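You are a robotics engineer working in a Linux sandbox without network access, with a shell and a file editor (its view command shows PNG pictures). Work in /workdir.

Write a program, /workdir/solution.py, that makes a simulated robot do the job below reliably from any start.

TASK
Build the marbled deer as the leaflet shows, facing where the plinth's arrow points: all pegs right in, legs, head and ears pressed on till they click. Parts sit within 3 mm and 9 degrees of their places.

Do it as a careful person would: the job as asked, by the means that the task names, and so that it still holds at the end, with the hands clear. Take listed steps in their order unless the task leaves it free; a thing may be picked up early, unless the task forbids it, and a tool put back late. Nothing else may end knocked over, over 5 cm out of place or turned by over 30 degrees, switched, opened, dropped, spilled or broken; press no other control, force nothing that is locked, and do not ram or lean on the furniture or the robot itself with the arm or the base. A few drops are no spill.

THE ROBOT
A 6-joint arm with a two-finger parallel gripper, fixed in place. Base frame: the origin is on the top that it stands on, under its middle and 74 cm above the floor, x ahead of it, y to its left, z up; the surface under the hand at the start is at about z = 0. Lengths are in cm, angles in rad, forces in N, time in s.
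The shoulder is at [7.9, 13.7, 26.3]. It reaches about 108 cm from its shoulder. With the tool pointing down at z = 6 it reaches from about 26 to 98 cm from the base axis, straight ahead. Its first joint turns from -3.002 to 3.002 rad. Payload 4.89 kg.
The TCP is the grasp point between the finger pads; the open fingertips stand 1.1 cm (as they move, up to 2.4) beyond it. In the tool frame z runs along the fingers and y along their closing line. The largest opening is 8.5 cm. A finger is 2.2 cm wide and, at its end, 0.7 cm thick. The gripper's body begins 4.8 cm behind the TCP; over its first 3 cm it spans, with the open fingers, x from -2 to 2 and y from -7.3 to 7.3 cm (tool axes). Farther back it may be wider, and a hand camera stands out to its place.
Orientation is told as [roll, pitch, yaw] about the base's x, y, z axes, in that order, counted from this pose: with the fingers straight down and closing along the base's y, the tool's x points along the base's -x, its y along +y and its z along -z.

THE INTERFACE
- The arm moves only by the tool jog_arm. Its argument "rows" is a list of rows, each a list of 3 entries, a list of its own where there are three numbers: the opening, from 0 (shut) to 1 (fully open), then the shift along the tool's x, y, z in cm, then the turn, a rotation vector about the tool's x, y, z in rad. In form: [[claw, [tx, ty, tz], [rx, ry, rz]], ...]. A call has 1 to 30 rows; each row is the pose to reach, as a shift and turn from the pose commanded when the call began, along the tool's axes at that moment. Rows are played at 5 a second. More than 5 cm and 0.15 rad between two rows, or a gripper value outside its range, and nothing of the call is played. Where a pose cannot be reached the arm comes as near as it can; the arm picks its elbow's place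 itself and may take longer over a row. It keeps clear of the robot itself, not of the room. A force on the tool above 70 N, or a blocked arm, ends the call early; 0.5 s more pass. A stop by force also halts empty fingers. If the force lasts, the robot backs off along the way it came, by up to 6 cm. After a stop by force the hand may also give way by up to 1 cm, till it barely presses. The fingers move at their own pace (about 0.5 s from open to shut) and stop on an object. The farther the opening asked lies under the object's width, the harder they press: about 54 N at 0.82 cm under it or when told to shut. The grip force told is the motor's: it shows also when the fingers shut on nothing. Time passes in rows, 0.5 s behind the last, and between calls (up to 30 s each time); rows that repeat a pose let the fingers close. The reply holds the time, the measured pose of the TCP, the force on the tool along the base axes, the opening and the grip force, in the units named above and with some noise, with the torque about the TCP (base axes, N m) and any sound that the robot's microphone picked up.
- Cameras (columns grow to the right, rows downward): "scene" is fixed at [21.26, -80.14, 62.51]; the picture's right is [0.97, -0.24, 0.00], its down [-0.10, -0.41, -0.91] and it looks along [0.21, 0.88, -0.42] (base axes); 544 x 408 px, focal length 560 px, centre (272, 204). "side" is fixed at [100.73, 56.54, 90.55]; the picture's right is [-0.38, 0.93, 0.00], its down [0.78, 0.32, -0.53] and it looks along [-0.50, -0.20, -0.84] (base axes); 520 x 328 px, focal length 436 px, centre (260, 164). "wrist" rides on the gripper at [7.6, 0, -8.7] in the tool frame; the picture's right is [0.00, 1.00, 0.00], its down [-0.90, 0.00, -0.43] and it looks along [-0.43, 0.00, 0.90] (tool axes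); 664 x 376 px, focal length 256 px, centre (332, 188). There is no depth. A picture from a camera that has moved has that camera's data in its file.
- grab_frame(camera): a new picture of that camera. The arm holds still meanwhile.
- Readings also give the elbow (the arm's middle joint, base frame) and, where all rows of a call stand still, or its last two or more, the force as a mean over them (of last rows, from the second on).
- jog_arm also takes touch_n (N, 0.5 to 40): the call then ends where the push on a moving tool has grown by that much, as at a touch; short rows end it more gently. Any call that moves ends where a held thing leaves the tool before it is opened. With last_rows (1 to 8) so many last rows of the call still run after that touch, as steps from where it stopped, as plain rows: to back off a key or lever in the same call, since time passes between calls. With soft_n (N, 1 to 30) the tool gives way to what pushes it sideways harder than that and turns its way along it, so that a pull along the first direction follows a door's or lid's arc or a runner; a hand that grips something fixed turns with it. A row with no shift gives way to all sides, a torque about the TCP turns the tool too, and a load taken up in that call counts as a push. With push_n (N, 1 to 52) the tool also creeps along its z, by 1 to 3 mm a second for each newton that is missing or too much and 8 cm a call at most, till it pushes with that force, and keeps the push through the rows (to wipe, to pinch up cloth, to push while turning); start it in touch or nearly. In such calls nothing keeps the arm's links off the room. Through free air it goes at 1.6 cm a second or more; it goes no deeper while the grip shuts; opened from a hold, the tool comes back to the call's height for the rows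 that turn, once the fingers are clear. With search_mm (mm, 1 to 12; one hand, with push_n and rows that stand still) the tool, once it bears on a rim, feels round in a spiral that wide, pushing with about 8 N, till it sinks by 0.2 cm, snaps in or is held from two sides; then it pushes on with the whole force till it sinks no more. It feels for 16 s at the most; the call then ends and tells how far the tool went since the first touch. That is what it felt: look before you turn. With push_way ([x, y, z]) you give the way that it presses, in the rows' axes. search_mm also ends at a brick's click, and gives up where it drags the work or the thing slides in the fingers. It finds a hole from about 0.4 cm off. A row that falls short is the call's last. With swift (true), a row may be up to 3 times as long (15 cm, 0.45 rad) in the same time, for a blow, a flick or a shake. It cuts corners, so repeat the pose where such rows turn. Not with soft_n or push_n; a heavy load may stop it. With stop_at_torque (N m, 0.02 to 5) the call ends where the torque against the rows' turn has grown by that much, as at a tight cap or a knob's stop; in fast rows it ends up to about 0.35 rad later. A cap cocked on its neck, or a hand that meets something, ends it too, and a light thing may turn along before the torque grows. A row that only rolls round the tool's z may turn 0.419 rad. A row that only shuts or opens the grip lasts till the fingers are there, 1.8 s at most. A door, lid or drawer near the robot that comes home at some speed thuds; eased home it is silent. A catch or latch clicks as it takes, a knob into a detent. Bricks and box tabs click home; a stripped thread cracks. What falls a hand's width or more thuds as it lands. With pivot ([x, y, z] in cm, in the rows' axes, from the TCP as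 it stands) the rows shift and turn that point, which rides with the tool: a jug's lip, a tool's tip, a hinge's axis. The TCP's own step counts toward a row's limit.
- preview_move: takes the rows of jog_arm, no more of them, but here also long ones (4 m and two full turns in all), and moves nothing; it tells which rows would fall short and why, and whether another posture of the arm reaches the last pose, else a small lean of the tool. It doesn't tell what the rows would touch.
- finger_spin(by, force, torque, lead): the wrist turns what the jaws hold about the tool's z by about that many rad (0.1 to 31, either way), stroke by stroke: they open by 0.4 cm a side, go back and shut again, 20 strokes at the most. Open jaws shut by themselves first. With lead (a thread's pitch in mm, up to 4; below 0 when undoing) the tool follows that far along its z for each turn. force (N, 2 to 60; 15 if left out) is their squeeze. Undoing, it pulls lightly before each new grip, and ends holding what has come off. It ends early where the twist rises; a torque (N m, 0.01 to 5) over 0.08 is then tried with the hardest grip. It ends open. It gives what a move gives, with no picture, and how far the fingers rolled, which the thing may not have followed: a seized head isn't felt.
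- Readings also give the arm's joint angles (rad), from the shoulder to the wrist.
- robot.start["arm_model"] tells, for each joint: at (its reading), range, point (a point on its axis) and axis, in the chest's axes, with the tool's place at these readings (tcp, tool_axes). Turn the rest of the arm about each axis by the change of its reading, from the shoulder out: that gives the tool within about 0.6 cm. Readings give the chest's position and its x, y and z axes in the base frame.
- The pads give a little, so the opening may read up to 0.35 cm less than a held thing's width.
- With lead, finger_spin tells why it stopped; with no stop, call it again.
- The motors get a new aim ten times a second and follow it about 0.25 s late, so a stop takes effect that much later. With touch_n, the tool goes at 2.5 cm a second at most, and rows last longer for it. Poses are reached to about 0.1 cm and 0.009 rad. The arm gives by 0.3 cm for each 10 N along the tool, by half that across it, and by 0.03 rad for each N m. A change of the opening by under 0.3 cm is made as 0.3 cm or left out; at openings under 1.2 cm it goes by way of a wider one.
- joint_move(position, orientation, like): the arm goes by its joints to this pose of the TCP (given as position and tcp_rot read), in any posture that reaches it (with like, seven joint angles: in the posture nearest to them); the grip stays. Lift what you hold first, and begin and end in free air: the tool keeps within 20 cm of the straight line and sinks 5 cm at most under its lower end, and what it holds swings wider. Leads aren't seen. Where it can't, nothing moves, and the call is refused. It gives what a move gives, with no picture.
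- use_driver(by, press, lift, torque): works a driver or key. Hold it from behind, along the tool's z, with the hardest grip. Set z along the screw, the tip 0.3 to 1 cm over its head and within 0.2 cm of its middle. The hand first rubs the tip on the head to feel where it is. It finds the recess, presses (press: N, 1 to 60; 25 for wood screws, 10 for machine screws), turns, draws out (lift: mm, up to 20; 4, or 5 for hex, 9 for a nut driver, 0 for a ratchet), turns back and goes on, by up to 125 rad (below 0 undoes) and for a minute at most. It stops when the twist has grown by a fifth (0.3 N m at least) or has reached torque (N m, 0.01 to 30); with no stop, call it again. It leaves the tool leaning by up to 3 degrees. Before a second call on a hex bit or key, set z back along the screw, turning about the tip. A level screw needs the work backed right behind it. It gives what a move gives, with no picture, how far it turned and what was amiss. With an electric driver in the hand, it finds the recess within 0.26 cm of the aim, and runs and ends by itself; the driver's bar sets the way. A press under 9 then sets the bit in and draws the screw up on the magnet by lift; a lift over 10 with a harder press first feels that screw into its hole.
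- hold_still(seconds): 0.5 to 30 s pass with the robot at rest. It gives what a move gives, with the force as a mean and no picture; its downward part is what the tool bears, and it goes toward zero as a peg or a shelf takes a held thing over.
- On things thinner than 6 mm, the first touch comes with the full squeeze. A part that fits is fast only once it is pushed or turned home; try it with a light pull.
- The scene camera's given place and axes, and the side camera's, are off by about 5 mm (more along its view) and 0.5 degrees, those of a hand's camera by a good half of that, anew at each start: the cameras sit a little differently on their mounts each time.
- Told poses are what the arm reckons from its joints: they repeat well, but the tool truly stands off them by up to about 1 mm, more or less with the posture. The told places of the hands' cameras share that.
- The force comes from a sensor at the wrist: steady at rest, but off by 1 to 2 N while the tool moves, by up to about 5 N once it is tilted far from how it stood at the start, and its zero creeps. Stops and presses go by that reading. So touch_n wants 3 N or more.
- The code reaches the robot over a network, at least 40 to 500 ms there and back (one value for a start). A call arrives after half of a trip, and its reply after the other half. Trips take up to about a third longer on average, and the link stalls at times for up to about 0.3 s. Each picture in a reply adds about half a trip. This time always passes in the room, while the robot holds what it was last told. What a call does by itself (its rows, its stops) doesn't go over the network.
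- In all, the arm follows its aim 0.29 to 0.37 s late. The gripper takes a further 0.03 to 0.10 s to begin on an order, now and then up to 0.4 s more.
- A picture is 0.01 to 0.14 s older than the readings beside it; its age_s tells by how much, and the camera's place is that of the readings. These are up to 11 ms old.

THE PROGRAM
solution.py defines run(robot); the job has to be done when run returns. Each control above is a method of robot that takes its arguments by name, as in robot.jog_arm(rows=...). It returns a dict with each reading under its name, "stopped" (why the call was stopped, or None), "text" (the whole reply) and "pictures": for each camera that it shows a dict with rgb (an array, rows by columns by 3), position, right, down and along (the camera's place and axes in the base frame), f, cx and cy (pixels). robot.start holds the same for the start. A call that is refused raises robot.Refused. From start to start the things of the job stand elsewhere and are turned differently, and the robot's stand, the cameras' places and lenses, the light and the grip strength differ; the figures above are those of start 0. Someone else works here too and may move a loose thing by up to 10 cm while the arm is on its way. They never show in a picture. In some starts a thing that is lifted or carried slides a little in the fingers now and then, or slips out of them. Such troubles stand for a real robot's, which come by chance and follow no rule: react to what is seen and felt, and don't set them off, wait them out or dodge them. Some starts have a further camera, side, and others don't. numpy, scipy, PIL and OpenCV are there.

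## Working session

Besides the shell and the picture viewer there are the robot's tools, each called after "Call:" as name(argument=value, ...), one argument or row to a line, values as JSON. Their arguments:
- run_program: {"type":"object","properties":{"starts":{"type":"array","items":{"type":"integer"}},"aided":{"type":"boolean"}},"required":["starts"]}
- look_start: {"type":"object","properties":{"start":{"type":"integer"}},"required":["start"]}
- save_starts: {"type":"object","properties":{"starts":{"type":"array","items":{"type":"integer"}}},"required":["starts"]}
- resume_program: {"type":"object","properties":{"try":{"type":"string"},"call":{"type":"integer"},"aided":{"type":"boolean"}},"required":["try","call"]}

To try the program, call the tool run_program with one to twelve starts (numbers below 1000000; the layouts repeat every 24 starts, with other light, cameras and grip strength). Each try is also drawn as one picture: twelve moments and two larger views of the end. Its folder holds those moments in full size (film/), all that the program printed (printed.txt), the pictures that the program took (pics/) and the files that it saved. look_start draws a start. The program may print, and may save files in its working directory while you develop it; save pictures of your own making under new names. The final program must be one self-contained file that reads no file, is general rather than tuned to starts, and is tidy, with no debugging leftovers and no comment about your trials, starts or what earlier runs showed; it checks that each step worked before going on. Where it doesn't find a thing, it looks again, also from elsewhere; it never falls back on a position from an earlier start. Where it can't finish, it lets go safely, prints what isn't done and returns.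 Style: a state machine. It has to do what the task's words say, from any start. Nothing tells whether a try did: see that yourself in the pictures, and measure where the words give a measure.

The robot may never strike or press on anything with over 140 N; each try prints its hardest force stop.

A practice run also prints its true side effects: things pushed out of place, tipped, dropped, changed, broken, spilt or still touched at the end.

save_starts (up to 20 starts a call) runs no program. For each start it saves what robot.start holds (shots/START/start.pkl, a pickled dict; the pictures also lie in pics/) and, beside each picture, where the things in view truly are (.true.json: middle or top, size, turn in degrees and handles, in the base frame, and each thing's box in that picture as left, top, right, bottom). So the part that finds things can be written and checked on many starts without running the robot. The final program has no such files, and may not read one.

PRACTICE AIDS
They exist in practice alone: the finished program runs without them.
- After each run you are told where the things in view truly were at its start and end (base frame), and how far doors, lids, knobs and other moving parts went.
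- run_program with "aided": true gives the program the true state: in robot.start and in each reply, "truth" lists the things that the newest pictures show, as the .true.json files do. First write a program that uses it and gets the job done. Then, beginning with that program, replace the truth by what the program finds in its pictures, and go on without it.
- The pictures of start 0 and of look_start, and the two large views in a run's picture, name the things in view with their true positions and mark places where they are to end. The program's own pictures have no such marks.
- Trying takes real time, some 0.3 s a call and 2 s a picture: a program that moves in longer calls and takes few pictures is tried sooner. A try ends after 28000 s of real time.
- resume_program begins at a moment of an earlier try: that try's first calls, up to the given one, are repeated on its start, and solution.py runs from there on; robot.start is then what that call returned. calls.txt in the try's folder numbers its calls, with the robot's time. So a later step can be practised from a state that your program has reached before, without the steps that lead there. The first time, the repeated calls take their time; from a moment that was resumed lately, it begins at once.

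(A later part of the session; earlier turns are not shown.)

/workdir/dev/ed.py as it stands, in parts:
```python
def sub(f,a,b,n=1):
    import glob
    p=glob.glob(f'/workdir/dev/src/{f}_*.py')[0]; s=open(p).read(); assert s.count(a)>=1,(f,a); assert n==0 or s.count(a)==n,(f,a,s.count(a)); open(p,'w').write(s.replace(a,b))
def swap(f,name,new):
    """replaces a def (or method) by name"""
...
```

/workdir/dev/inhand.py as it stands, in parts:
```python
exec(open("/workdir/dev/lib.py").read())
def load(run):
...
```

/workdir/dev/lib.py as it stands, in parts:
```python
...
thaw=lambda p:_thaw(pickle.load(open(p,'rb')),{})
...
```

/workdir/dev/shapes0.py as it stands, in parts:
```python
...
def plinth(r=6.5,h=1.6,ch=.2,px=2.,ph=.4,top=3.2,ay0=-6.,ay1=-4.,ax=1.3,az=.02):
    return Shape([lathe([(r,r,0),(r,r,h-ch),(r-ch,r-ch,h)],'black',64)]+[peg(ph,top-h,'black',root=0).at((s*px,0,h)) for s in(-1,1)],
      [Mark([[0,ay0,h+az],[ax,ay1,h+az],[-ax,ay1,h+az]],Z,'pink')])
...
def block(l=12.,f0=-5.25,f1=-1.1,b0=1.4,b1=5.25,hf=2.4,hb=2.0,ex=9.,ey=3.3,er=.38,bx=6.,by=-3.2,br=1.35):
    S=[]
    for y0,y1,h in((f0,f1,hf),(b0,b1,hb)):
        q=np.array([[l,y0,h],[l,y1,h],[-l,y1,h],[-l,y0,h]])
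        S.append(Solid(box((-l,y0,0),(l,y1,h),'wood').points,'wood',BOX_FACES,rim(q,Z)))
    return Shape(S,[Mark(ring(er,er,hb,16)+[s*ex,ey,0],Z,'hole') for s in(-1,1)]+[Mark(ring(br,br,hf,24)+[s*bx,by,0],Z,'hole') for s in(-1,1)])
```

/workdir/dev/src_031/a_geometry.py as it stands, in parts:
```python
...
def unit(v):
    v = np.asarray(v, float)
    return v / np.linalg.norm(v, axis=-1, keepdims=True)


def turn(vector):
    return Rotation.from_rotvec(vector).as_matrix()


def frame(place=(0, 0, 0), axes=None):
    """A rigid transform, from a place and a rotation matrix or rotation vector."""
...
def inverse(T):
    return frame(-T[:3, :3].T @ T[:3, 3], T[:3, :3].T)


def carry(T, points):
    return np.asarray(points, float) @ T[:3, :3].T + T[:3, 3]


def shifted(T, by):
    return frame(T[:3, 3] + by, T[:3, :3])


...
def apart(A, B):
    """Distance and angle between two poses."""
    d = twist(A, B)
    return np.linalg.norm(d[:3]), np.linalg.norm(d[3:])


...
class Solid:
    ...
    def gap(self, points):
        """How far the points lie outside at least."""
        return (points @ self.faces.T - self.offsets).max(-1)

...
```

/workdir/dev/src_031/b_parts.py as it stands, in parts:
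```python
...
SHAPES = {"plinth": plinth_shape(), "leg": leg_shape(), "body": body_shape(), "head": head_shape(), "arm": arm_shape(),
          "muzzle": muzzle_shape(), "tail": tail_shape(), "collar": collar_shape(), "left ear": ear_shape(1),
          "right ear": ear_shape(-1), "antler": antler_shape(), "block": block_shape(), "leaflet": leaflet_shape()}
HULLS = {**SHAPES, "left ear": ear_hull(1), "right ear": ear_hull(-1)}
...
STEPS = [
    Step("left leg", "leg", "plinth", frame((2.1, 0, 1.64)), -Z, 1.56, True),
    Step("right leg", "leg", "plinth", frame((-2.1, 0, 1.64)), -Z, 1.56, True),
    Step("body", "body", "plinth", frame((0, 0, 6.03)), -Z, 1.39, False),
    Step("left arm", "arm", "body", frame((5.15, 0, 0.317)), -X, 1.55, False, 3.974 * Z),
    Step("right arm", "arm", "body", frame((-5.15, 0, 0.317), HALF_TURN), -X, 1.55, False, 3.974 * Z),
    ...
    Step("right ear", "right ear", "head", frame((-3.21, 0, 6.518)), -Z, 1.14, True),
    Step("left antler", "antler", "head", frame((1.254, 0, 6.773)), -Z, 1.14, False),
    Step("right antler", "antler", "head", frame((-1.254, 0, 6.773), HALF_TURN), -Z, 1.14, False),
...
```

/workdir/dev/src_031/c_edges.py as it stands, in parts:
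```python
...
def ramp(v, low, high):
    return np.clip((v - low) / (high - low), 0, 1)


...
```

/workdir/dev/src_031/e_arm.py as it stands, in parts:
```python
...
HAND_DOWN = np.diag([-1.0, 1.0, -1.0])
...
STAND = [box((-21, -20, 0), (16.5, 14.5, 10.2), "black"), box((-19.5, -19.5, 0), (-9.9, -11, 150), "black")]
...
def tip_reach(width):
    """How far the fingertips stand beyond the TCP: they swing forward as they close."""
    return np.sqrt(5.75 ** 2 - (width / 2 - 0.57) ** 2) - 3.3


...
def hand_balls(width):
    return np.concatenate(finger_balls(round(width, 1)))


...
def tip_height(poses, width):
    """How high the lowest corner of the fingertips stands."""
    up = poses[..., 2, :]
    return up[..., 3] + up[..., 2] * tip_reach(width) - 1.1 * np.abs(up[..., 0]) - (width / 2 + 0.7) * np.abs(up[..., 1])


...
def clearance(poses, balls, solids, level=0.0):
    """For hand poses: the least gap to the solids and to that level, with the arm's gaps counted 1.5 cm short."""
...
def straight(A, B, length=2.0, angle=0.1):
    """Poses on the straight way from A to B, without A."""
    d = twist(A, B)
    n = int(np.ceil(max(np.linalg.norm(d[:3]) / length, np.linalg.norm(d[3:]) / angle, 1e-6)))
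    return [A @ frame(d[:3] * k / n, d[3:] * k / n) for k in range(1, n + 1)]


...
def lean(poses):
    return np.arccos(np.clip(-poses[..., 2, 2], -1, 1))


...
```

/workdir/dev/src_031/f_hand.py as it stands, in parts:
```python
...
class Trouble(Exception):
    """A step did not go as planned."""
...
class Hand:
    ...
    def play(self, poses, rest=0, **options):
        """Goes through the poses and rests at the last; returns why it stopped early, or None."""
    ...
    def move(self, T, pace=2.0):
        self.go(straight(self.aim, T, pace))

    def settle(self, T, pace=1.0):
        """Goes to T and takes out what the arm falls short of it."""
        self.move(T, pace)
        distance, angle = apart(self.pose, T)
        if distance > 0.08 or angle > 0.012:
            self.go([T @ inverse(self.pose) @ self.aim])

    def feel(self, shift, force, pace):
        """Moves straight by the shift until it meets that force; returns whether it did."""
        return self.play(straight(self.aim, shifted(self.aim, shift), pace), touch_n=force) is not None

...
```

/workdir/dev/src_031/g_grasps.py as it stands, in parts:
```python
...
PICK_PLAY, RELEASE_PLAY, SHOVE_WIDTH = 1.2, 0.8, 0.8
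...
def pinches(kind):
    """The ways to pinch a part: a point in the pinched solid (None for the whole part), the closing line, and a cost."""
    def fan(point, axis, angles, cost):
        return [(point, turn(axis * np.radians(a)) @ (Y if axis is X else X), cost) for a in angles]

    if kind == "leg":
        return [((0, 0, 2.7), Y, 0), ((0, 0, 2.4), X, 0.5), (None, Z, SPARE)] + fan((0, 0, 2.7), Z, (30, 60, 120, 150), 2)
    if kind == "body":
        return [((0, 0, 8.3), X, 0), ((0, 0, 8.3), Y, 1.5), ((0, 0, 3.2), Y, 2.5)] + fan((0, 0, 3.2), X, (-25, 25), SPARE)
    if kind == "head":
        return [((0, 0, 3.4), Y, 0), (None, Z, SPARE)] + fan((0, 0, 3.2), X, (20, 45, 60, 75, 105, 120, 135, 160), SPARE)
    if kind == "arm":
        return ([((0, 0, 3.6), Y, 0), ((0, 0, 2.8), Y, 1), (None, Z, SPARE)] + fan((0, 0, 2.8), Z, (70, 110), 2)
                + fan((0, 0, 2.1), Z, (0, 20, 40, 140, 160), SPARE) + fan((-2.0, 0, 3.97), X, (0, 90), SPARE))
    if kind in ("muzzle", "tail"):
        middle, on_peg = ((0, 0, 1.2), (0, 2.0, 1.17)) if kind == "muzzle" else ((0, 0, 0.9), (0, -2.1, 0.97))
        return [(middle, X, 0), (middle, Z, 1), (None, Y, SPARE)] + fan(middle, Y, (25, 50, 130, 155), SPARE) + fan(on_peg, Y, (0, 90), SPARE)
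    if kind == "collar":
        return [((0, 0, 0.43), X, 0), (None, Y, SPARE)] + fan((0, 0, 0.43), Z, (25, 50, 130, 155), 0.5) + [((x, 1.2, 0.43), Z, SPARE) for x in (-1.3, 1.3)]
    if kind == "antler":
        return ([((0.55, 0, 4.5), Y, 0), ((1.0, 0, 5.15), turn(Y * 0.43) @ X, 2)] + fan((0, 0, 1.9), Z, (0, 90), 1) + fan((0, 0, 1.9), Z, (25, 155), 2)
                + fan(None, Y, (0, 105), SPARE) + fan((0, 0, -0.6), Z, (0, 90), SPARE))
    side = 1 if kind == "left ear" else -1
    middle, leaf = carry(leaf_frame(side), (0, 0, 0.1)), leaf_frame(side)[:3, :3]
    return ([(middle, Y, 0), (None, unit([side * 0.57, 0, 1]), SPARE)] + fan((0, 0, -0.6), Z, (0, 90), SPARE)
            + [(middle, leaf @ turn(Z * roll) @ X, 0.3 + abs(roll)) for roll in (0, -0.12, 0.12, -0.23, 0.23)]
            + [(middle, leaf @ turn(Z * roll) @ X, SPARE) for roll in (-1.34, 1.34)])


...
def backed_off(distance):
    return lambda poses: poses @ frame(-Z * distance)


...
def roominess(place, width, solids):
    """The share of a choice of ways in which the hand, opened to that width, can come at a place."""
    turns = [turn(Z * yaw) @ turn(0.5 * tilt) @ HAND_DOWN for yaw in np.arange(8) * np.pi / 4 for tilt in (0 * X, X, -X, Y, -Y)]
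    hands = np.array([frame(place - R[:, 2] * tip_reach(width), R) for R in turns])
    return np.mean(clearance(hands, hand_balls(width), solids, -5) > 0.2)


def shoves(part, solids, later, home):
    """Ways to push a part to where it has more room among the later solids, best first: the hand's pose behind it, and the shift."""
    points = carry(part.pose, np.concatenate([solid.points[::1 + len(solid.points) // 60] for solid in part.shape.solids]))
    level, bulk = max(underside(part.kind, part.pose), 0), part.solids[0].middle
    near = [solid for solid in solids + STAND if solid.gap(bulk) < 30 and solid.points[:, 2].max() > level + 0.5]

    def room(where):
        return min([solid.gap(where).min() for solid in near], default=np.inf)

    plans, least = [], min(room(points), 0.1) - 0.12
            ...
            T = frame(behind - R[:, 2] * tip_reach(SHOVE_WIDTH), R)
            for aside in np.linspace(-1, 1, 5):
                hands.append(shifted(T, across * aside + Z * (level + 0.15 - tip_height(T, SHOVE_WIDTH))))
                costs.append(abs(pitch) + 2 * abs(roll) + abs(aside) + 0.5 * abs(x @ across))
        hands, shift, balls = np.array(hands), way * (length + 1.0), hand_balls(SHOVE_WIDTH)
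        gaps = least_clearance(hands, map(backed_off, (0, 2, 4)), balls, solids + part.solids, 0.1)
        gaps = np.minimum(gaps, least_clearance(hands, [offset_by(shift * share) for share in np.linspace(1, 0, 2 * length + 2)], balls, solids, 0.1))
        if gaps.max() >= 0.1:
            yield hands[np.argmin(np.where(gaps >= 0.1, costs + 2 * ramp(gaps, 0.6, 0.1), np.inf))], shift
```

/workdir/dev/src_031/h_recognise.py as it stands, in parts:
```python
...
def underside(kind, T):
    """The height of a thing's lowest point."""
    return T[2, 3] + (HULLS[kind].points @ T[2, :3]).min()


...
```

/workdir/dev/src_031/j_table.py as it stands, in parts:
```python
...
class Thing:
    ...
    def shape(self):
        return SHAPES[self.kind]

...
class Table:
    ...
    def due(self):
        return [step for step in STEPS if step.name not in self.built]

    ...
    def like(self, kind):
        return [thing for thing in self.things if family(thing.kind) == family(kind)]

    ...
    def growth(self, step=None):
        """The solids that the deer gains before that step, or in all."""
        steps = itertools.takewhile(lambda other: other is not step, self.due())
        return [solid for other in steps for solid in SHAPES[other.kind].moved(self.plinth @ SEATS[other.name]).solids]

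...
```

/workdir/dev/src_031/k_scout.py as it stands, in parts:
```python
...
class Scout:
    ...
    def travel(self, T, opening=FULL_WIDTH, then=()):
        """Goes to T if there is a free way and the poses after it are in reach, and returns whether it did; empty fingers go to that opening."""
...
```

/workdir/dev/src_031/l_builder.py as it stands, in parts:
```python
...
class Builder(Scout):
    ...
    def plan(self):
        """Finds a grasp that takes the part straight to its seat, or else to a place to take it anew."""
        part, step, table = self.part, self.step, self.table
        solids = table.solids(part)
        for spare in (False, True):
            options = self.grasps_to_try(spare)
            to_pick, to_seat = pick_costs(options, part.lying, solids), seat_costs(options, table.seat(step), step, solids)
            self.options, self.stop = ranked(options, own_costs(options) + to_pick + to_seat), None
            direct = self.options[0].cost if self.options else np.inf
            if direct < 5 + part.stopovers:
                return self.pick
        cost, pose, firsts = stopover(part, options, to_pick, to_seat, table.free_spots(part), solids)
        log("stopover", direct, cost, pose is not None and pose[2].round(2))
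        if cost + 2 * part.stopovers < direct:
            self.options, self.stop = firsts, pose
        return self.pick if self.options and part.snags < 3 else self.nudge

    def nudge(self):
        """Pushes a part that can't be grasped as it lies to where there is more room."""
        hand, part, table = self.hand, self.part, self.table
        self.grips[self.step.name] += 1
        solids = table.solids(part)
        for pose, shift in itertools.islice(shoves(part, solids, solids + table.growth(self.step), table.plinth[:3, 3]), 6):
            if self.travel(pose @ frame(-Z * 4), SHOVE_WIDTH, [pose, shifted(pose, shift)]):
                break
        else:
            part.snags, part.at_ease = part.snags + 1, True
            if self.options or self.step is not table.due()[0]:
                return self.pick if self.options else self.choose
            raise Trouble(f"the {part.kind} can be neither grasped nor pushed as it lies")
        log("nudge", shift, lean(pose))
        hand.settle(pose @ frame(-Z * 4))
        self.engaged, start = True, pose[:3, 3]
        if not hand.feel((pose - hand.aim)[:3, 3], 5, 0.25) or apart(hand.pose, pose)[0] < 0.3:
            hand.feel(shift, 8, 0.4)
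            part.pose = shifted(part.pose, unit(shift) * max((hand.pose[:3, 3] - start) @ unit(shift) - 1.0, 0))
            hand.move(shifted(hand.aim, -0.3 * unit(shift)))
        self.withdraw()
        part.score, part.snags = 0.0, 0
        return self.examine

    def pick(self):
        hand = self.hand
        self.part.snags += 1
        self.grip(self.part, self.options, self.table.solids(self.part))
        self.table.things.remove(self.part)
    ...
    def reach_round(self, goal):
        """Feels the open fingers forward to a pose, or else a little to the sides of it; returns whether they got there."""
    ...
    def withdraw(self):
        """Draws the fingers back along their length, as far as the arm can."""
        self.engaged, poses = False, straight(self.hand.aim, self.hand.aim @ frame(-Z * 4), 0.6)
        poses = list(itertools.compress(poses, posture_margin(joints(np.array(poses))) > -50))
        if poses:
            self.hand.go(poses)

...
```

```bash
cd /workdir; sed -n 1,140p dev/src/e_arm.py
```

```text
# ---------------------------------------------------------------- the arm's shape and reach

BASE = np.array([6.0, 0.0, 26.3])
UPPER_ARM, FOREARM, SIDE_STEP, WRIST_LINK, HAND_LENGTH = 42.5, 39.2, 13.4, 10.0, 24.2
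JOINT_LOW = np.array([-2.5, -1.55, 0.2, -1.05, 0.33, -3.0])
JOINT_HIGH = np.array([2.12, 1.9, 2.78, 4.65, 2.8, 3.0])
HAND_DOWN = np.diag([-1.0, 1.0, -1.0])
FLANGE = np.array([[-1.0, 0, 0], [0, 0, 1], [0, 1, 0]])
FULL_WIDTH = 8.5
STAND = [box((-21, -20, 0), (16.5, 14.5, 10.2), "black"), box((-19.5, -19.5, 0), (-9.9, -11, 150), "black")]


def about(axis, angles):
    return turn(np.asarray(angles)[..., None] * axis)


def joints(T):
    """Joint angles (elbow up) for one or many hand poses; NaN where it is out of reach."""
    R = T[..., :3, :3]
    wrist = T[..., :3, 3] - HAND_LENGTH * R[..., 2] - BASE
    with np.errstate(invalid="ignore"):
        out = np.sqrt(wrist[..., 0] ** 2 + wrist[..., 1] ** 2 - SIDE_STEP ** 2)
        q1 = np.arctan2(wrist[..., 1], wrist[..., 0]) - np.arctan2(SIDE_STEP, np.nan_to_num(out))
        R = about(Z, -q1) @ R
        q5 = np.arccos(np.clip(R[..., 1, 2], -1, 1))
        pitch = np.arctan2(-R[..., 0, 2], -R[..., 2, 2])
        x, z = out - WRIST_LINK * np.cos(pitch), wrist[..., 2] + WRIST_LINK * np.sin(pitch)
        q3 = np.arccos((x * x + z * z - UPPER_ARM ** 2 - FOREARM ** 2) / (2 * UPPER_ARM * FOREARM))
    q2 = np.arctan2(x, z) - np.arctan2(FOREARM * np.sin(q3), UPPER_ARM + FOREARM * np.cos(q3))
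    roll = about(X, q5) @ about(Y, -pitch) @ R @ FLANGE.T
    return np.stack([q1, q2, q3, q2 + q3 - pitch, q5, np.arctan2(roll[..., 0, 2], roll[..., 0, 0])], -1)


def links(q):
    """For rows of joint angles: hand poses, and shoulder, elbow (two sides) and the three wrist points."""
    swing, pitch = about(Z, q[:, 0]), about(Y, q[:, 1] + q[:, 2] - q[:, 3])
    elbow = about(Y, q[:, 1]) @ (UPPER_ARM * Z)
    wrist = elbow + about(Y, q[:, 1] + q[:, 2]) @ (FOREARM * Z)
    side = SIDE_STEP * Y
    points = np.stack([side + 0 * elbow, elbow + side, elbow, wrist, wrist + side, wrist + side + pitch @ (WRIST_LINK * X)], 1)
    points = BASE + points @ swing.transpose(0, 2, 1)
    T = np.tile(np.eye(4), (len(q), 1, 1))
    T[:, :3, :3] = swing @ pitch @ about(X, -q[:, 4]) @ about(Y, q[:, 5]) @ FLANGE
    T[:, :3, 3] = points[:, 5] + HAND_LENGTH * T[:, :3, 2]
    return T, points


def tip_reach(width):
    """How far the fingertips stand beyond the TCP: they swing forward as they close."""
    return np.sqrt(5.75 ** 2 - (width / 2 - 0.57) ** 2) - 3.3


@lru_cache(None)
def finger_balls(width):
    """Balls (x, y, z, radius) that fill the two pads, and those that fill the rest of the hand."""
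    tip, half = tip_reach(width), width / 2
    pad = [(x, half + 0.35, tip - z, 0.35) for x in (-0.75, 0, 0.75) for z in (0.35, 0.9, 1.6, 2.4, 3.3)]
    pad += [(x, half + y, tip - 0.04, 0.05) for x in (-1.06, 1.06) for y in (0.05, 0.65)]
    rest = [(0, half + 0.7, tip - 1.3, 0.5), (0, half + 0.95, tip - 2.3, 0.75), (0, half + 1.4, tip - 3.5, 1.1), (0, half + 2.3, tip - 5.1, 1.2)]
    for share in (0, 0.4, 0.8):
        y, z = (1 - share) * np.array([half + 0.75, tip - 4.45]) + share * np.array([1.3, -7.75])
        rest += [(x, y, z, 0.75) for x in (-1.25, 0, 1.25)]
    rest += [(0, half / 2 + 3.6, tip / 2 - 7.4, 1.7), (0, 2.0, -6.9, 2.0), (0, 2.4, -9.2, 2.7)]
    pad, rest = (np.r_[balls, np.array(balls) * [1, -1, 1, 1]] for balls in (pad, rest))
    body = [(0, 0, -6.9, 2.1), (8.1, 0, -9.7, 2.4), (5.5, 0, -11.2, 1.3), (-4.5, 0, -9.6, 2.8)]
    return pad, np.r_[rest, body, [(0, 0, z, 4.4) for z in (-12.5, -15.5, -18.5, -21.5)]]


def hand_balls(width):
    return np.concatenate(finger_balls(round(width, 1)))


def pad_shape(width):
    tip, solids = tip_reach(width), []
    for side in (-1, 1):
        inner, outer = side * (width / 2 + 0.034), side * (width / 2 + 0.7)
        corners = ((1.09, tip - 3.73), (1.09, tip - 0.56), (0.97, tip - 0.17), (0.69, tip))
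        lines = [[(1.09, inner, tip - 0.56), (1.09, inner, tip - 3.73), X, -side * Y], [(1.09, outer, tip - 0.56), (1.09, outer, tip - 3.73), X, X],
                 [(1.09, inner, tip - 3.73), (1.09, outer, tip - 3.73), X, X]]
        points = [(u * x, y, z) for u in (-1, 1) for y in (inner, outer) for x, z in corners]
        solids.append(Solid(points, "black", BOX_FACES, lines).at((-0.04, 0, 0)))
    return Shape(solids)


def finger_screens(width):
    """What the hand hides from its own camera."""
    tip = tip_reach(width)
    back = [(0.8, 0.7, 0.3), (0.8, 1.1, 0.7), (1.4, 2.1, 3.0), (1.4, 0.1, 3.7), (2.0, 3.3, 5.0), (2.0, 0.0, 4.2), (2.0, 3.3, 7.0), (2.0, 0.0, 7.0)]
    backs = [Solid([(u * x, side * (width / 2 + y), tip - z) for u in (-1, 1) for x, y, z in back], "black") for side in (-1, 1)]
    return pad_shape(width).solids + backs + [box((-2.1, -7.3, -8), (2.1, 7.3, -4.7), "black")]


def arm_screens(T):
    """The arm with its hand at T, as it shows in pictures; the hand itself comes last."""
    p = links(np.nan_to_num(joints(T))[None])[1][0]
    rods = [(BASE * [1, 1, 0.3], BASE, 9), (BASE, p[0], 8), (p[0], p[1], 7.5), (p[1], p[2], 7.5), (p[2], p[3], 6), (p[3], p[4], 6), (p[4], p[5], 6)]
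    return STAND + [rod(a, b, radius, "black") for a, b, radius in rods] + [rod(p[5], carry(T, -3 * Z), 8, "black")]


def segment_gap(points, start, end):
    start, step = start[:, None], (end - start)[:, None]
    share = np.clip(((points - start) * step).sum(-1) / (step * step).sum(-1), 0, 1)
    return np.linalg.norm(points - start - share[..., None] * step, axis=-1)


def ball_gaps(centres, radii, solids, level=0.0, enough=4.0):
    """The least gap between each row of balls and the solids or that level."""
    least = np.minimum((centres[..., 2] - radii).min(1) - level, enough)
    low, high = centres.min((0, 1)) - radii.max() - enough, centres.max((0, 1)) + radii.max() + enough
    for solid in solids:
        if (solid.middle + solid.radius < low).any() or (solid.middle - solid.radius > high).any():
            continue
        row, ball = np.nonzero(((centres - solid.middle) ** 2).sum(-1) < (solid.radius + radii + enough) ** 2)
        np.minimum.at(least, row, solid.gap(centres[row, ball]) - radii[ball])
    return least


def placed_balls(poses, balls):
    return balls[:, :3] @ poses[:, :3, :3].transpose(0, 2, 1) + poses[:, None, :3, 3]


def tip_height(poses, width):
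    """How high the lowest corner of the fingertips stands."""
    up = poses[..., 2, :]
    return up[..., 3] + up[..., 2] * tip_reach(width) - 1.1 * np.abs(up[..., 0]) - (width / 2 + 0.7) * np.abs(up[..., 1])


def posture_margin(q):
    """How far, in cm, rows of joint angles keep the arm off itself; very low beyond the joints' ranges."""
    valid = ((q >= JOINT_LOW) & (q <= JOINT_HIGH)).all(1)
    T, p = links(np.nan_to_num(q))
    hand = np.array([(0, 0, 0, 5.0), (0, 0, -7, 6.5), (8.1, 0, -9.7, 2.5), (0, 0, -13, 4.4), (0, 0, -19, 4.4)])
    centres = np.concatenate([placed_balls(T, hand), p[:, 4:]], 1)
    radii = np.r_[hand[:, 3], 5.5, 5.5]
    foot = np.broadcast_to(BASE, p[:, 0].shape)
    gaps = [segment_gap(centres, p[:, 0], p[:, 1]) - radii - 8.0, segment_gap(centres, foot * [1, 1, 0.3], foot) - radii - 9.0,
            segment_gap(centres[:, :5], p[:, 2], p[:, 3]) - radii[:5] - 5.5]
    return np.where(valid, np.concatenate(gaps, 1).min(1), -99.0)
```

```bash
cd /workdir; cat > /tmp/e4.py <<'EOF'
from ed import *
s=open('/workdir/dev/src/g_grasps.py').read()
s=s.rstrip('\n')+'''


def sweeps(part, block, solids, later, home):
    """Like shoves, for a part that reaches down into the block's groove: the fingers sweep it out of one end."""
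    points, plans = carry(inverse(block.pose) @ part.pose, part.shape.points), []
    others, balls = [solid for solid in solids + STAND if solid.colour != "wood"], hand_balls(SHOVE_WIDTH)
    for side, yaw, back in itertools.product((-1, 1), (np.pi / 2, -np.pi / 2), (1.7, 2.5, 3.5)):
        start = (side * points[:, 0]).min() - back
        pose = block.pose @ frame((side * start, 0.065, 0.55 + tip_reach(SHOVE_WIDTH)), turn(Z * yaw) @ HAND_DOWN)
        shift = block.pose[:3, 0] * side * (13.5 - start)
        gaps = (clearance(straight(pose @ frame(-Z * 4), pose, 1.0), balls, solids + part.solids), clearance(straight(pose, shifted(pose, shift), 1.0), balls, solids))
        if (np.abs(points) < (12, 1.2, 1.7)).all(1).any() and np.concatenate(gaps).min() > 0.08:
            end = (part.place + shift) * [1, 1, 0] + Z
            room = min(solid.gap(end) for solid in others) - part.shape.radius
            plans.append((0.08 * (13.5 - start) + 0.05 * np.linalg.norm(end - home) - min(room, 2) - 3 * roominess(end, 4, later), pose, shift))
    return [plan[1:] for plan in sorted(plans, key=lambda plan: plan[0])]
'''
open('/workdir/dev/src/g_grasps.py','w').write(s)
sub('l','''        solids = table.solids(part)
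        for pose, shift in itertools.islice(shoves(part, solids, solids + table.growth(self.step), table.plinth[:3, 3]), 6):
''','''        solids, home = table.solids(part), table.plinth[:3, 3]
        later = solids + table.growth(self.step)
        along_groove = [plan for block in table.like("block") for plan in sweeps(part, block, solids, later, home)]
        for pose, shift in itertools.chain(along_groove, itertools.islice(shoves(part, solids, later, home), 6)):
''')
sub('l','''        if not hand.feel((pose - hand.aim)[:3, 3], 5, 0.25) or apart(hand.pose, pose)[0] < 0.3:
''','''        if self.reach_round(pose):
''')
EOF
PYTHONPATH=dev python3 /tmp/e4.py; sed -n 140,175p dev/src/e_arm.py; grep -n "def straight" -A10 dev/src/*.py | head -14; grep -n "def gap" -A8 dev/src/a_geometry.py
cat > dev/drops.py <<'EOF'
"""drops.py KIND N SEED : quasi-static drops on the block; which of them have a grasp or a push"""
exec(open('/workdir/dev/lib.py').read())
kind,N,seed=sys.argv[1],int(sys.argv[2]),int(sys.argv[3]); rng=np.random.default_rng(seed)
name={'antler':'left antler','left ear':'left ear','tail':'tail','muzzle':'muzzle','arm':'left arm','collar':'collar','leg':'left leg'}[kind]
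def cloud(shape):
    P=[]
    for s in shape.solids:
        p=s.points[rng.permutation(len(s.points))[:60]]; a,b=p[rng.integers(len(p),size=(2,200))]; t=rng.random((200,1))
        q=a*t+b*(1-t); P+=[p,q[np.argsort(-s.gap(q))[:60]]]
    return np.concatenate(P)
sh=HULLS[kind]; P=cloud(sh); com=np.average([s.middle for s in sh.solids],0,[np.prod(np.ptp(s.points,axis=0)) for s in sh.solids])
B=SHAPES['block'].solids
def ok(T):
    q=carry(T,P); return q[:,2].min()>0 and min(s.gap(q).min() for s in B)>0
def drop():
    T=frame((rng.uniform(-11,11),rng.uniform(-6,6),8),Rotation.random(random_state=rng.integers(1e9)).as_matrix())@frame(-com)
    while ok(shifted(T,-Z*.1)): T=shifted(T,-Z*.1)
    for size in [.15]*700+[.05]*500+[.015]*300:
        c=carry(T,com); d=rng.normal(size=3)*size; d[2]=-abs(d[2])*.4-.15*np.linalg.norm(d[:2])
        U=frame(c+d,rng.normal(size=3)*size*.4)@frame(-c)@T
        if ok(U): T=U
    return T
runs=sorted(glob.glob('/workdir/runs/031_*'))
for i in range(N):
    d=runs[rng.integers(len(runs))]; b=thaw(sorted(glob.glob(f"{d}/k*{name.replace(' ','_')}.pkl"))[-1]); t=b.table
    b.step=[s for s in STEPS if s.name==name][0]; b.failed=[]; block=t.like('block')[0]
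    part=[x for x in t.things if x.kind==kind][0]; L=drop(); part.pose=block.pose@L; part.snags=part.stopovers=0; b.part=part
    if min(s.gap(carry(part.pose,P)).min() for s in t.solids(part) if s.colour!='wood')<0: continue
    log=lambda *a:None; t0=time.time(); st=b.plan(); out=st.__name__+(' direct' if b.stop is None else ' stop')+f' {b.options[0].cost:.1f}' if b.options else 'nudge'
    solids=t.solids(part); later=solids+t.growth(b.step); sw=sweeps(part,block,solids,later,t.plinth[:3,3])
    if not b.options: out+=' sweep' if sw else ' shove' if next(shoves(part,solids,later,t.plinth[:3,3]),None) is not None else ' NONE'
    print(d[-3:],kind,'at',carry(L,com).round(1),'down',(-L[2,:3]).round(1),'under',round(underside(kind,L),2),out,'sweeps',len(sw),round(time.time()-t0),flush=True)
    pickle.dump((d,L),open(f'/tmp/drop_{kind[-3:]}_{seed}_{i}.pkl','wb'))
EOF
OMP_NUM_THREADS=1 timeout 550 python3 dev/drops.py antler 30 1 > /tmp/d1.txt 2>&1 & OMP_NUM_THREADS=1 timeout 550 python3 dev/drops.py antler 30 2 > /tmp/d2.txt 2>&1; wait; cat /tmp/d1.txt /tmp/d2.txt
```

```text
def clearance(poses, balls, solids, level=0.0):
    """For hand poses: the least gap to the solids and to that level, with the arm's gaps counted 1.5 cm short."""
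    poses = np.asarray(poses).reshape(-1, 4, 4)
    q = joints(poses)
    gap = np.minimum(posture_margin(q), 4.0)
    some = np.flatnonzero(gap > -50)
    if len(some):
        p = links(q[some])[1]
        chain = np.concatenate([np.linspace(p[:, a], p[:, b], n, axis=1) for a, b, n in ((0, 1, 6), (2, 3, 8), (3, 4, 3), (4, 5, 3))], 1)
        chain = np.concatenate([chain, 1.4 * p[:, 5:] - 0.4 * p[:, 4:5], 1.3 * p[:, 3:4] - 0.3 * p[:, 4:5]], 1)
        radii = np.r_[[8.0] * 6, [6.0] * 8, [5.6] * 6, 4.6, 5.0] + 1.5
        gap[some] = np.min([gap[some], ball_gaps(chain[:, 2:], radii[2:], solids + STAND),
                            ball_gaps(placed_balls(poses[some], balls), balls[:, 3], solids + STAND, level)], 0)
    return gap


def straight(A, B, length=2.0, angle=0.1):
    """Poses on the straight way from A to B, without A."""
    d = twist(A, B)
    n = int(np.ceil(max(np.linalg.norm(d[:3]) / length, np.linalg.norm(d[3:]) / angle, 1e-6)))
    return [A @ frame(d[:3] * k / n, d[3:] * k / n) for k in range(1, n + 1)]


def by_joints(A, B):
    """Poses on the way from A to B on which the joints turn evenly and the height changes evenly."""
    qa, qb = joints(A), joints(B)
    n = int(max(apart(A, B)[0] / 2.5, np.abs(qb - qa).max() / 0.08)) + 1
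    poses = links(np.linspace(qa, qb, n + 1)[1:])[0]
    poses[:, :3, 3] = np.linspace(polar(A[:3, 3]), polar(B[:3, 3]), n + 1)[1:]
    radius, bearing = poses[:, 0, 3].copy(), poses[:, 1, 3].copy()
    poses[:, 0, 3], poses[:, 1, 3] = BASE[0] + radius * np.cos(bearing), radius * np.sin(bearing)
    return list(poses)


def polar(p):
dev/src/e_arm.py:157:def straight(A, B, length=2.0, angle=0.1):
dev/src/e_arm.py-158-    """Poses on the straight way from A to B, without A."""
dev/src/e_arm.py-159-    d = twist(A, B)
dev/src/e_arm.py-160-    n = int(np.ceil(max(np.linalg.norm(d[:3]) / length, np.linalg.norm(d[3:]) / angle, 1e-6)))
dev/src/e_arm.py-161-    return [A @ frame(d[:3] * k / n, d[3:] * k / n) for k in range(1, n + 1)]
dev/src/e_arm.py-162-
dev/src/e_arm.py-163-
dev/src/e_arm.py-164-def by_joints(A, B):
dev/src/e_arm.py-165-    """Poses on the way from A to B on which the joints turn evenly and the height changes evenly."""
dev/src/e_arm.py-166-    qa, qb = joints(A), joints(B)
dev/src/e_arm.py-167-    n = int(max(apart(A, B)[0] / 2.5, np.abs(qb - qa).max() / 0.08)) + 1
90:    def gap(self, points):
91-        """How far the points lie outside at least."""
92-        return (points @ self.faces.T - self.offsets).max(-1)
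93-
94-    def entry(self, eye, rays, grow=0.0):
95-        """Where the lines eye + t * ray enter the solid (inf where they miss it)."""
96-        t = np.full(len(rays), np.inf)
97-        to = self.middle - eye
98-        along = rays @ to
146 antler at [-4.4 -8.2  0.5] down [-0. -1.  0.] under -0.02 pick direct 6.3 sweeps 0 8
144 antler at [5.4 5.3 2.1] down [-0.2  0.9 -0.4] under 0.0 pick stop 2.9 sweeps 0 7
144 antler at [-11.3   5.4   1.9] down [ 0.6 -0.7  0.5] under -0.01 pick direct 8.5 sweeps 0 7
140 antler at [1.9 2.6 2.4] down [ 0. -1.  0.] under 1.81 pick stop 6.2 sweeps 0 6
136 antler at [-4.7  7.7  0.6] down [ 0. -1.  0.] under -0.01 pick stop 6.0 sweeps 0 6
133 antler at [-1.5  0.2  1.3] down [-0.6  0.8  0. ] under 0.34 pick stop 4.9 sweeps 0 7
146 antler at [ 8.9 -7.4  0.5] down [-0.  1.  0.] under -0.02 pick stop 4.5 sweeps 0 7
136 antler at [-4.2  5.6  2.1] down [0.  0.7 0.8] under 0.0 pick stop 1.7 sweeps 0 8
129 antler at [ 3.1 -3.9  2.8] down [ 0.1  1.  -0. ] under 2.04 pick stop 4.3 sweeps 0 7
146 antler at [10.4  4.3  3.1] down [ 0.7  0.1 -0.7] under 0.0 pick direct 1.6 sweeps 0 3
136 antler at [-0.7  6.7  1.3] down [-0.1  0.9  0.4] under -0.0 pick direct 11.6 sweeps 0 7
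140 antler at [-6.3  6.8  1.4] down [ 0.2 -0.9  0.4] under 0.0 pick stop 5.6 sweeps 0 7
136 antler at [0.7 1.7 2.6] down [-0.8  0.   0.6] under 0.4 pick direct 4.7 sweeps 0 3
133 antler at [8.7 0.9 2.1] down [-0.   0.8  0.6] under 0.4 pick stop 1.7 sweeps 0 6
145 antler at [-1.6  3.5  2.5] down [-0. -1.  0.] under 1.94 pick stop 4.4 sweeps 0 7
146 antler at [-7.8 -6.8  0.5] down [-0.  1.  0.] under -0.02 nudge shove sweeps 0 30
144 antler at [ 5.  -7.4  0.5] down [-0. -1.  0.] under -0.02 pick stop 2.2 sweeps 0 6
129 antler at [ 7.5 -7.2  0.5] down [-0.  1.  0.] under -0.03 nudge shove sweeps 0 29
140 antler at [-1.6 -0.7  2.3] down [0.1 0.7 0.7] under 0.41 pick stop 1.9 sweeps 0 7
146 antler at [-4.8  6.7  1. ] down [-0.7 -0.7  0. ] under -0.0 nudge shove sweeps 0 27
145 antler at [-8.4 -0.3  2.1] down [ 0.8 -0.6  0.2] under 0.39 nudge NONE sweeps 0 9
145 antler at [10.6  1.   2.2] down [-0.   0.8  0.6] under 0.38 pick stop 3.6 sweeps 0 6
133 antler at [8.1 0.  1.3] down [-0.6 -0.8  0. ] under 0.4 pick stop 4.9 sweeps 0 6
144 antler at [9.2 2.8 2.4] down [-0.  1.  0.] under 1.77 pick direct 6.5 sweeps 0 7
133 antler at [-5.5  3.5  2.4] down [-0.   1.   0.1] under 1.63 pick stop 2.9 sweeps 0 7
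140 antler at [-2.7 -3.3  2.9] down [-0. -1.  0.] under 2.34 pick stop 2.5 sweeps 0 6
133 antler at [-11.6  -0.3   1.3] down [-1.   0.2 -0.1] under 0.0 nudge NONE sweeps 0 6
143 antler at [4.9 0.5 1.5] down [ 0.5  0.8 -0.2] under 0.4 pick stop 5.6 sweeps 0 7
144 antler at [-6.9  7.2  0.6] down [0. 1. 0.] under -0.01 nudge shove sweeps 0 19
136 antler at [-1.5 -7.   0.6] down [-0.2  1.   0. ] under -0.01 pick stop 4.6 sweeps 0 8
146 antler at [5.  6.1 2. ] down [-0.1  0.9 -0.3] under 0.0 pick direct 4.2 sweeps 0 2
146 antler at [-1.   4.7  2.4] down [-0.   1.   0.1] under 1.67 pick stop 2.2 sweeps 0 7
144 antler at [-5.8  3.9  2.4] down [ 0.  1. -0.] under 1.76 pick direct 7.5 sweeps 0 8
145 antler at [8.5 0.4 2.7] down [-0.  -1.   0.1] under 1.96 nudge shove sweeps 0 9
129 antler at [ 2.  -4.3  2.8] down [ 0.1 -1.  -0.1] under 2.01 pick direct 8.0 sweeps 0 8
136 antler at [ 2.1 -4.1  3.2] down [ 0.5 -0.5 -0.7] under 0.0 pick direct 2.2 sweeps 0 3
144 antler at [ 5.2 -2.3  2.8] down [-0.1  1.   0. ] under 2.26 pick direct 7.5 sweeps 0 8
146 antler at [-0.3  2.7  2.4] down [-0.3 -0.9  0.2] under 1.47 pick stop 4.9 sweeps 0 7
140 antler at [9.9 7.1 0.5] down [-0. -1.  0.] under -0.02 nudge NONE sweeps 0 16
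140 antler at [-6.2 -0.3  1.9] down [ 0.6 -0.8  0.3] under 0.39 pick stop 6.8 sweeps 0 7
143 antler at [-4.9  9.2  1. ] down [-0.1  1.   0.3] under -0.03 pick stop 1.2 sweeps 0 6
136 antler at [-0.6  1.   2.7] down [-0.  -1.   0.1] under 1.96 pick stop 2.5 sweeps 0 7
143 antler at [-10.1  -0.9   2.8] down [-0.1  1.  -0. ] under 1.96 pick direct 4.0 sweeps 0 3
145 antler at [-5.7  7.1  1.5] down [-0.7  0.7 -0.1] under 0.0 pick stop 3.4 sweeps 0 6
144 antler at [ 7.5 -7.1  1. ] down [-0.8 -0.6  0. ] under 0.0 pick stop 5.6 sweeps 0 6
140 antler at [ 6.6 -3.6  2.9] down [-0.1  1.   0.1] under 2.32 pick direct 6.2 sweeps 0 6
140 antler at [-10.7  -0.2   1.2] down [-0.9 -0.5  0.1] under 0.03 nudge NONE sweeps 0 8
145 antler at [ 1.7 -0.9  3.3] down [-0.9 -0.4 -0.1] under 1.96 nudge shove sweeps 0 10
133 antler at [-3.3 -0.3  2.4] down [0.3 0.9 0.1] under 1.42 pick direct 8.7 sweeps 0 6
129 antler at [-0.6  0.2  2.6] down [-0.5  0.9  0.1] under 1.65 pick stop 8.3 sweeps 0 7
129 antler at [-11.8   6.1   1. ] down [-0.8 -0.6  0. ] under 0.0 nudge shove sweeps 0 7
143 antler at [4.6 6.8 1.5] down [0.6 0.8 0.3] under -0.02 nudge NONE sweeps 0 20
133 antler at [ 9.  -3.9  2.8] down [-0.  -1.   0.1] under 2.11 pick direct 6.1 sweeps 0 6
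133 antler at [-1.1 -1.6  2.9] down [-0.4  0.9  0.2] under 1.8 pick stop 3.3 sweeps 0 6
144 antler at [11.   1.3  2.1] down [-0.   0.9 -0.4] under 0.01 pick direct 11.0 sweeps 0 6
129 antler at [ 8.3 -0.3  1.9] down [ 0.6 -0.7  0.3] under 0.39 pick stop 6.3 sweeps 0 6
144 antler at [-8.9  2.5  2.5] down [-0.  -1.   0.1] under 1.94 pick stop 9.1 sweeps 0 6
```

```bash
cd /workdir; cat > /tmp/t1.py <<'EOF'
exec(open('/workdir/dev/lib.py').read())
b=thaw('/workdir/runs/031_start144/k0929_right_antler.pkl'); t=b.table; part=t.like('antler')[0]; block=t.like('block')[0]
print(block.pose, carry(inverse(block.pose),part.place))
points=carry(inverse(block.pose) @ part.pose, part.shape.points); solids=t.solids(part); balls=hand_balls(SHOVE_WIDTH)
print((np.abs(points) < (12, 1.2, 1.7)).all(1).any())
for side, yaw, back in itertools.product((-1, 1), (np.pi / 2, -np.pi / 2), (1.7, 2.5, 3.5)):
    start = (side * points[:, 0]).min() - back
    pose = block.pose @ frame((side * start, 0.065, 0.55 + tip_reach(SHOVE_WIDTH)), turn(Z * yaw) @ HAND_DOWN)
    shift = block.pose[:3, 0] * side * (13.5 - start)
    print(side,yaw,back,clearance(straight(pose @ frame(-Z * 4), pose, 1.0), balls, solids + part.solids).round(2), clearance(straight(pose, shifted(pose, shift), 1.0), balls, solids).round(2)[::3])
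EOF
python3 /tmp/t1.py
```

```text
[[ 0.871 -0.491 -0.001 68.71 ]
 [ 0.491  0.871 -0.003 48.283]
 [ 0.002  0.002  1.    -0.006]
 [ 0.     0.     0.     1.   ]] [-7.396 -0.055  1.035]
True
-1 1.5707963267948966 1.7 [1.18 0.18 0.14 0.14] [ 0.14 -0.74 -2.64 -4.34]
-1 1.5707963267948966 2.5 [1.18 0.18 0.14 0.14] [ 0.14 -0.01 -2.06 -3.59 -5.57]
-1 1.5707963267948966 3.5 [1.18 0.18 0.14 0.14] [ 0.14  0.14 -1.41 -2.99 -5.08]
-1 -1.5707963267948966 1.7 [1.18 0.18 0.14 0.14] [ 0.14 -0.74 -2.64 -4.34]
-1 -1.5707963267948966 2.5 [1.18 0.18 0.14 0.14] [ 0.14 -0.01 -2.06 -3.59 -5.57]
-1 -1.5707963267948966 3.5 [1.18 0.18 0.14 0.14] [ 0.14  0.14 -1.41 -2.99 -5.08]
1 1.5707963267948966 1.7 [-2.92 -3.76 -4.55 -5.18] [-4.48 -2.72 -0.82  0.14  0.14  0.14  0.14  0.14  0.14]
1 1.5707963267948966 2.5 [-3.07 -3.97 -4.85 -5.57] [ -5.08  -2.98  -1.38   0.14   0.14   0.14   0.14   0.14   0.14 -99.  ]
1 1.5707963267948966 3.5 [-3.14 -4.08 -4.92 -5.68] [-5.59 -3.59 -2.03  0.07  0.14  0.14  0.14  0.14  0.14 -0.54]
1 -1.5707963267948966 1.7 [-2.92 -3.76 -4.55 -5.18] [-4.48 -2.72 -0.82  0.14  0.14  0.14  0.14  0.14  0.14]
1 -1.5707963267948966 2.5 [-3.07 -3.97 -4.85 -5.57] [ -5.08  -2.98  -1.38   0.14   0.14   0.14   0.14   0.14   0.14 -99.  ]
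1 -1.5707963267948966 3.5 [-3.14 -4.08 -4.92 -5.68] [-5.59 -3.59 -2.03  0.07  0.14  0.14  0.14  0.14  0.14 -0.54]
```

```bash
cd /workdir; cat > /tmp/e5.py <<'EOF'
from ed import *
swap('g','sweeps','''
def sweeps(part, block, solids, later, home):
    """Like shoves, for a part that reaches down into the block's groove: the fingers, leaning as they must, sweep it out of one end."""
    points, plans = carry(inverse(block.pose) @ part.pose, part.shape.points), []
    if not (np.abs(points) < (12, 1.2, 1.7)).all(1).any():
        return []
    others, balls, leans = [solid for solid in solids + STAND if solid.colour != "wood"], hand_balls(SHOVE_WIDTH), np.linspace(-0.75, 0.75, 7)

    def in_groove(x, pitch, yaw):
        T = frame(axes=turn(Y * pitch) @ turn(Z * yaw) @ HAND_DOWN)
        return block.pose @ shifted(T, (x - T[0, 2] * tip_reach(SHOVE_WIDTH), 0.065, 0.55 - tip_height(T, SHOVE_WIDTH)))

    for side, yaw, back, first in itertools.product((-1, 1), (np.pi / 2, -np.pi / 2), (1.7, 3.2), leans):
        start = (side * points[:, 0]).min() - back
        pose = in_groove(side * start, first, yaw)
        if clearance([backed_off(out)(pose) for out in range(5)], balls, solids + part.solids).min() > 0.08:
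            end = (part.place + block.pose[:3, 0] * side * (13.5 - start - back)) * [1, 1, 0] + Z
            room = min(solid.gap(end) for solid in others) - part.shape.radius
            cost = 0.03 * (13.5 - start) + 0.05 * np.linalg.norm(end - home) - min(room, 2) - 3 * roominess(end, 4, later)
            for last in leans:
                stations = np.linspace((side * start, first), (side * 13.5, last), int((13.5 - start) / 0.4) + 2)
                plans.append((cost + abs(first) + 1.5 * abs(last - first), [in_groove(x, pitch, yaw) for x, pitch in stations]))
    return (path for _, path in sorted(plans, key=lambda plan: plan[0]) if clearance(path[::-3], balls, solids).min() > 0.08)
''')
sub('g','''best first: the hand's pose behind it, and the shift."""''','''best first: the hand's poses from behind it on."""''')
sub('g','''            yield hands[np.argmin(np.where(gaps >= 0.1, costs + 2 * ramp(gaps, 0.6, 0.1), np.inf))], shift''','''            pose = hands[np.argmin(np.where(gaps >= 0.1, costs + 2 * ramp(gaps, 0.6, 0.1), np.inf))]
            yield [pose] + straight(pose, shifted(pose, shift), 0.4)''')
swap('l','nudge','''
    def nudge(self):
        """Pushes a part that can't be grasped as it lies to where there is more room."""
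        hand, part, table = self.hand, self.part, self.table
        self.grips[self.step.name] += 1
        solids, home = table.solids(part), table.plinth[:3, 3]
        later = solids + table.growth(self.step)
        choices = [sweeps(part, block, solids, later, home) for block in table.like("block")] + [shoves(part, solids, later, home)]
        for path in itertools.chain(*(itertools.islice(paths, 6) for paths in choices)):
            if self.travel(path[0] @ frame(-Z * 4), SHOVE_WIDTH, path[::4] + path[-1:]):
                break
        else:
            part.snags, part.at_ease = part.snags + 1, True
            if self.options or self.step is not table.due()[0]:
                return self.pick if self.options else self.choose
            raise Trouble(f"the {part.kind} can be neither grasped nor pushed as it lies")
        log("nudge", (path[-1] - path[0])[:3, 3], lean(path[0]), lean(path[-1]))
        hand.settle(path[0] @ frame(-Z * 4))
        self.engaged, way = True, unit((path[-1] - path[0])[:3, 3] * [1, 1, 0])
        if self.reach_round(path[0]):
            hand.play([shifted(pose, (hand.aim - path[0])[:3, 3]) for pose in path[1:]], touch_n=8)
            tips = carry(hand.pose, Z * tip_reach(SHOVE_WIDTH))
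            part.pose = shifted(part.pose, way * max(tips @ way + 1.1 - (carry(part.pose, part.shape.points) @ way).min(), 0))
            hand.move(shifted(hand.aim, -0.3 * way))
        self.withdraw()
        part.score, part.snags = 0.0, 0
        return self.examine
''')
EOF
PYTHONPATH=dev python3 /tmp/e5.py; sed -n 1,40p dev/src/a_geometry.py | grep -n "def frame" -A10
cat > dev/drops2.py <<'EOF'
"""re-evaluates saved drops"""
exec(open('/workdir/dev/lib.py').read())
for f in sorted(glob.glob(sys.argv[1])):
    d,L=pickle.load(open(f,'rb')); kind={'ler':'antler','ear':'left ear','ail':'tail','zle':'muzzle','arm':'arm','lar':'collar','leg':'leg'}[f.split('_')[1]]
    name={'antler':'left antler','left ear':'left ear','tail':'tail','muzzle':'muzzle','arm':'left arm','collar':'collar','leg':'left leg'}[kind]
    b=thaw(sorted(glob.glob(f"{d}/k*{name.replace(' ','_')}.pkl"))[-1]); t=b.table
    b.step=[s for s in STEPS if s.name==name][0]; block=t.like('block')[0]
    part=[x for x in t.things if x.kind==kind][0]; part.pose=block.pose@L
    if not (np.abs(carry(L,part.shape.points)) < (12, 1.2, 1.7)).all(1).any(): continue
    solids=t.solids(part); later=solids+t.growth(b.step); t0=time.time()
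    p=next(iter(sweeps(part,block,solids,later,t.plinth[:3,3])),None)
    print(f[10:-4],d[-3:],carry(L,part.shape.middle).round(1),'NONE' if p is None else (carry(inverse(block.pose),np.array([p[0][:3,3],p[-1][:3,3]]))[:,0].round(1),round(lean(p[0]),2),round(lean(p[-1]),2)),round(time.time()-t0,1))
EOF
python3 dev/drops2.py '/tmp/drop_ler*'
```

```text
15:def frame(place=(0, 0, 0), axes=None):
16-    """A rigid transform, from a place and a rotation matrix or rotation vector."""
17-    T = np.eye(4)
18-    T[:3, 3] = place
19-    if axes is not None:
20-        T[:3, :3] = axes if np.ndim(axes) == 2 else turn(axes)
21-    return T
22-
23-
24-def inverse(T):
25-    return frame(-T[:3, :3].T @ T[:3, 3], T[:3, :3].T)
ler_1_13 136 [0.6 2.3 3.5] (array([  3.6, -12.3]), np.float64(0.25), np.float64(0.5)) 0.3
ler_1_14 133 [8.4 1.8 2.7] (array([ 5. , 12.9]), np.float64(0.0), np.float64(0.25)) 0.3
ler_1_19 140 [-1.2 -1.5  3. ] (array([  2. , -12.9]), np.float64(0.0), np.float64(0.25)) 0.3
ler_1_21 145 [-7.6 -1.1  2. ] (array([ -2. , -12.3]), np.float64(0.25), np.float64(0.5)) 0.2
ler_1_22 145 [9.7 0.8 2.9] NONE 0.1
ler_1_23 133 [7.1 0.5 1.6] (array([ 1.6, 12.9]), np.float64(0.0), np.float64(0.25)) 0.3
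ler_1_27 133 [-12.6  -0.7   1.7] (array([ -6.2, -12.3]), np.float64(0.5), np.float64(0.5)) 0.3
ler_1_28 143 [ 3.9 -0.   1.1] (array([-3.1, 12.3]), np.float64(0.0), np.float64(0.5)) 0.2
ler_1_6 133 [-0.5  0.7  1.5] (array([-6.7, 12.9]), np.float64(0.25), np.float64(0.25)) 0.3
ler_2_10 140 [-7.3 -0.1  1.9] (array([ -1.9, -12.9]), np.float64(0.0), np.float64(0.25)) 0.2
ler_2_18 140 [-9.7 -0.4  1.6] (array([ -3.7, -12.9]), np.float64(0.25), np.float64(0.25)) 0.3
ler_2_20 133 [-3.7 -1.4  2.4] (array([-7.9, 12.9]), np.float64(0.25), np.float64(0.25)) 0.4
ler_2_21 129 [-1.6  0.5  2.9] (array([-5.5, 13.5]), np.float64(0.25), np.float64(0.0)) 0.3
ler_2_27 144 [12.   1.   1.7] (array([ 6.3, 12.9]), np.float64(0.25), np.float64(0.25)) 0.2
ler_2_28 129 [ 7.2 -0.2  1.9] (array([ 12.6, -12.3]), np.float64(0.0), np.float64(0.5)) 0.3
ler_2_8 146 [-0.3  3.8  2.7] (array([  4. , -12.3]), np.float64(0.25), np.float64(0.5)) 0.3
```

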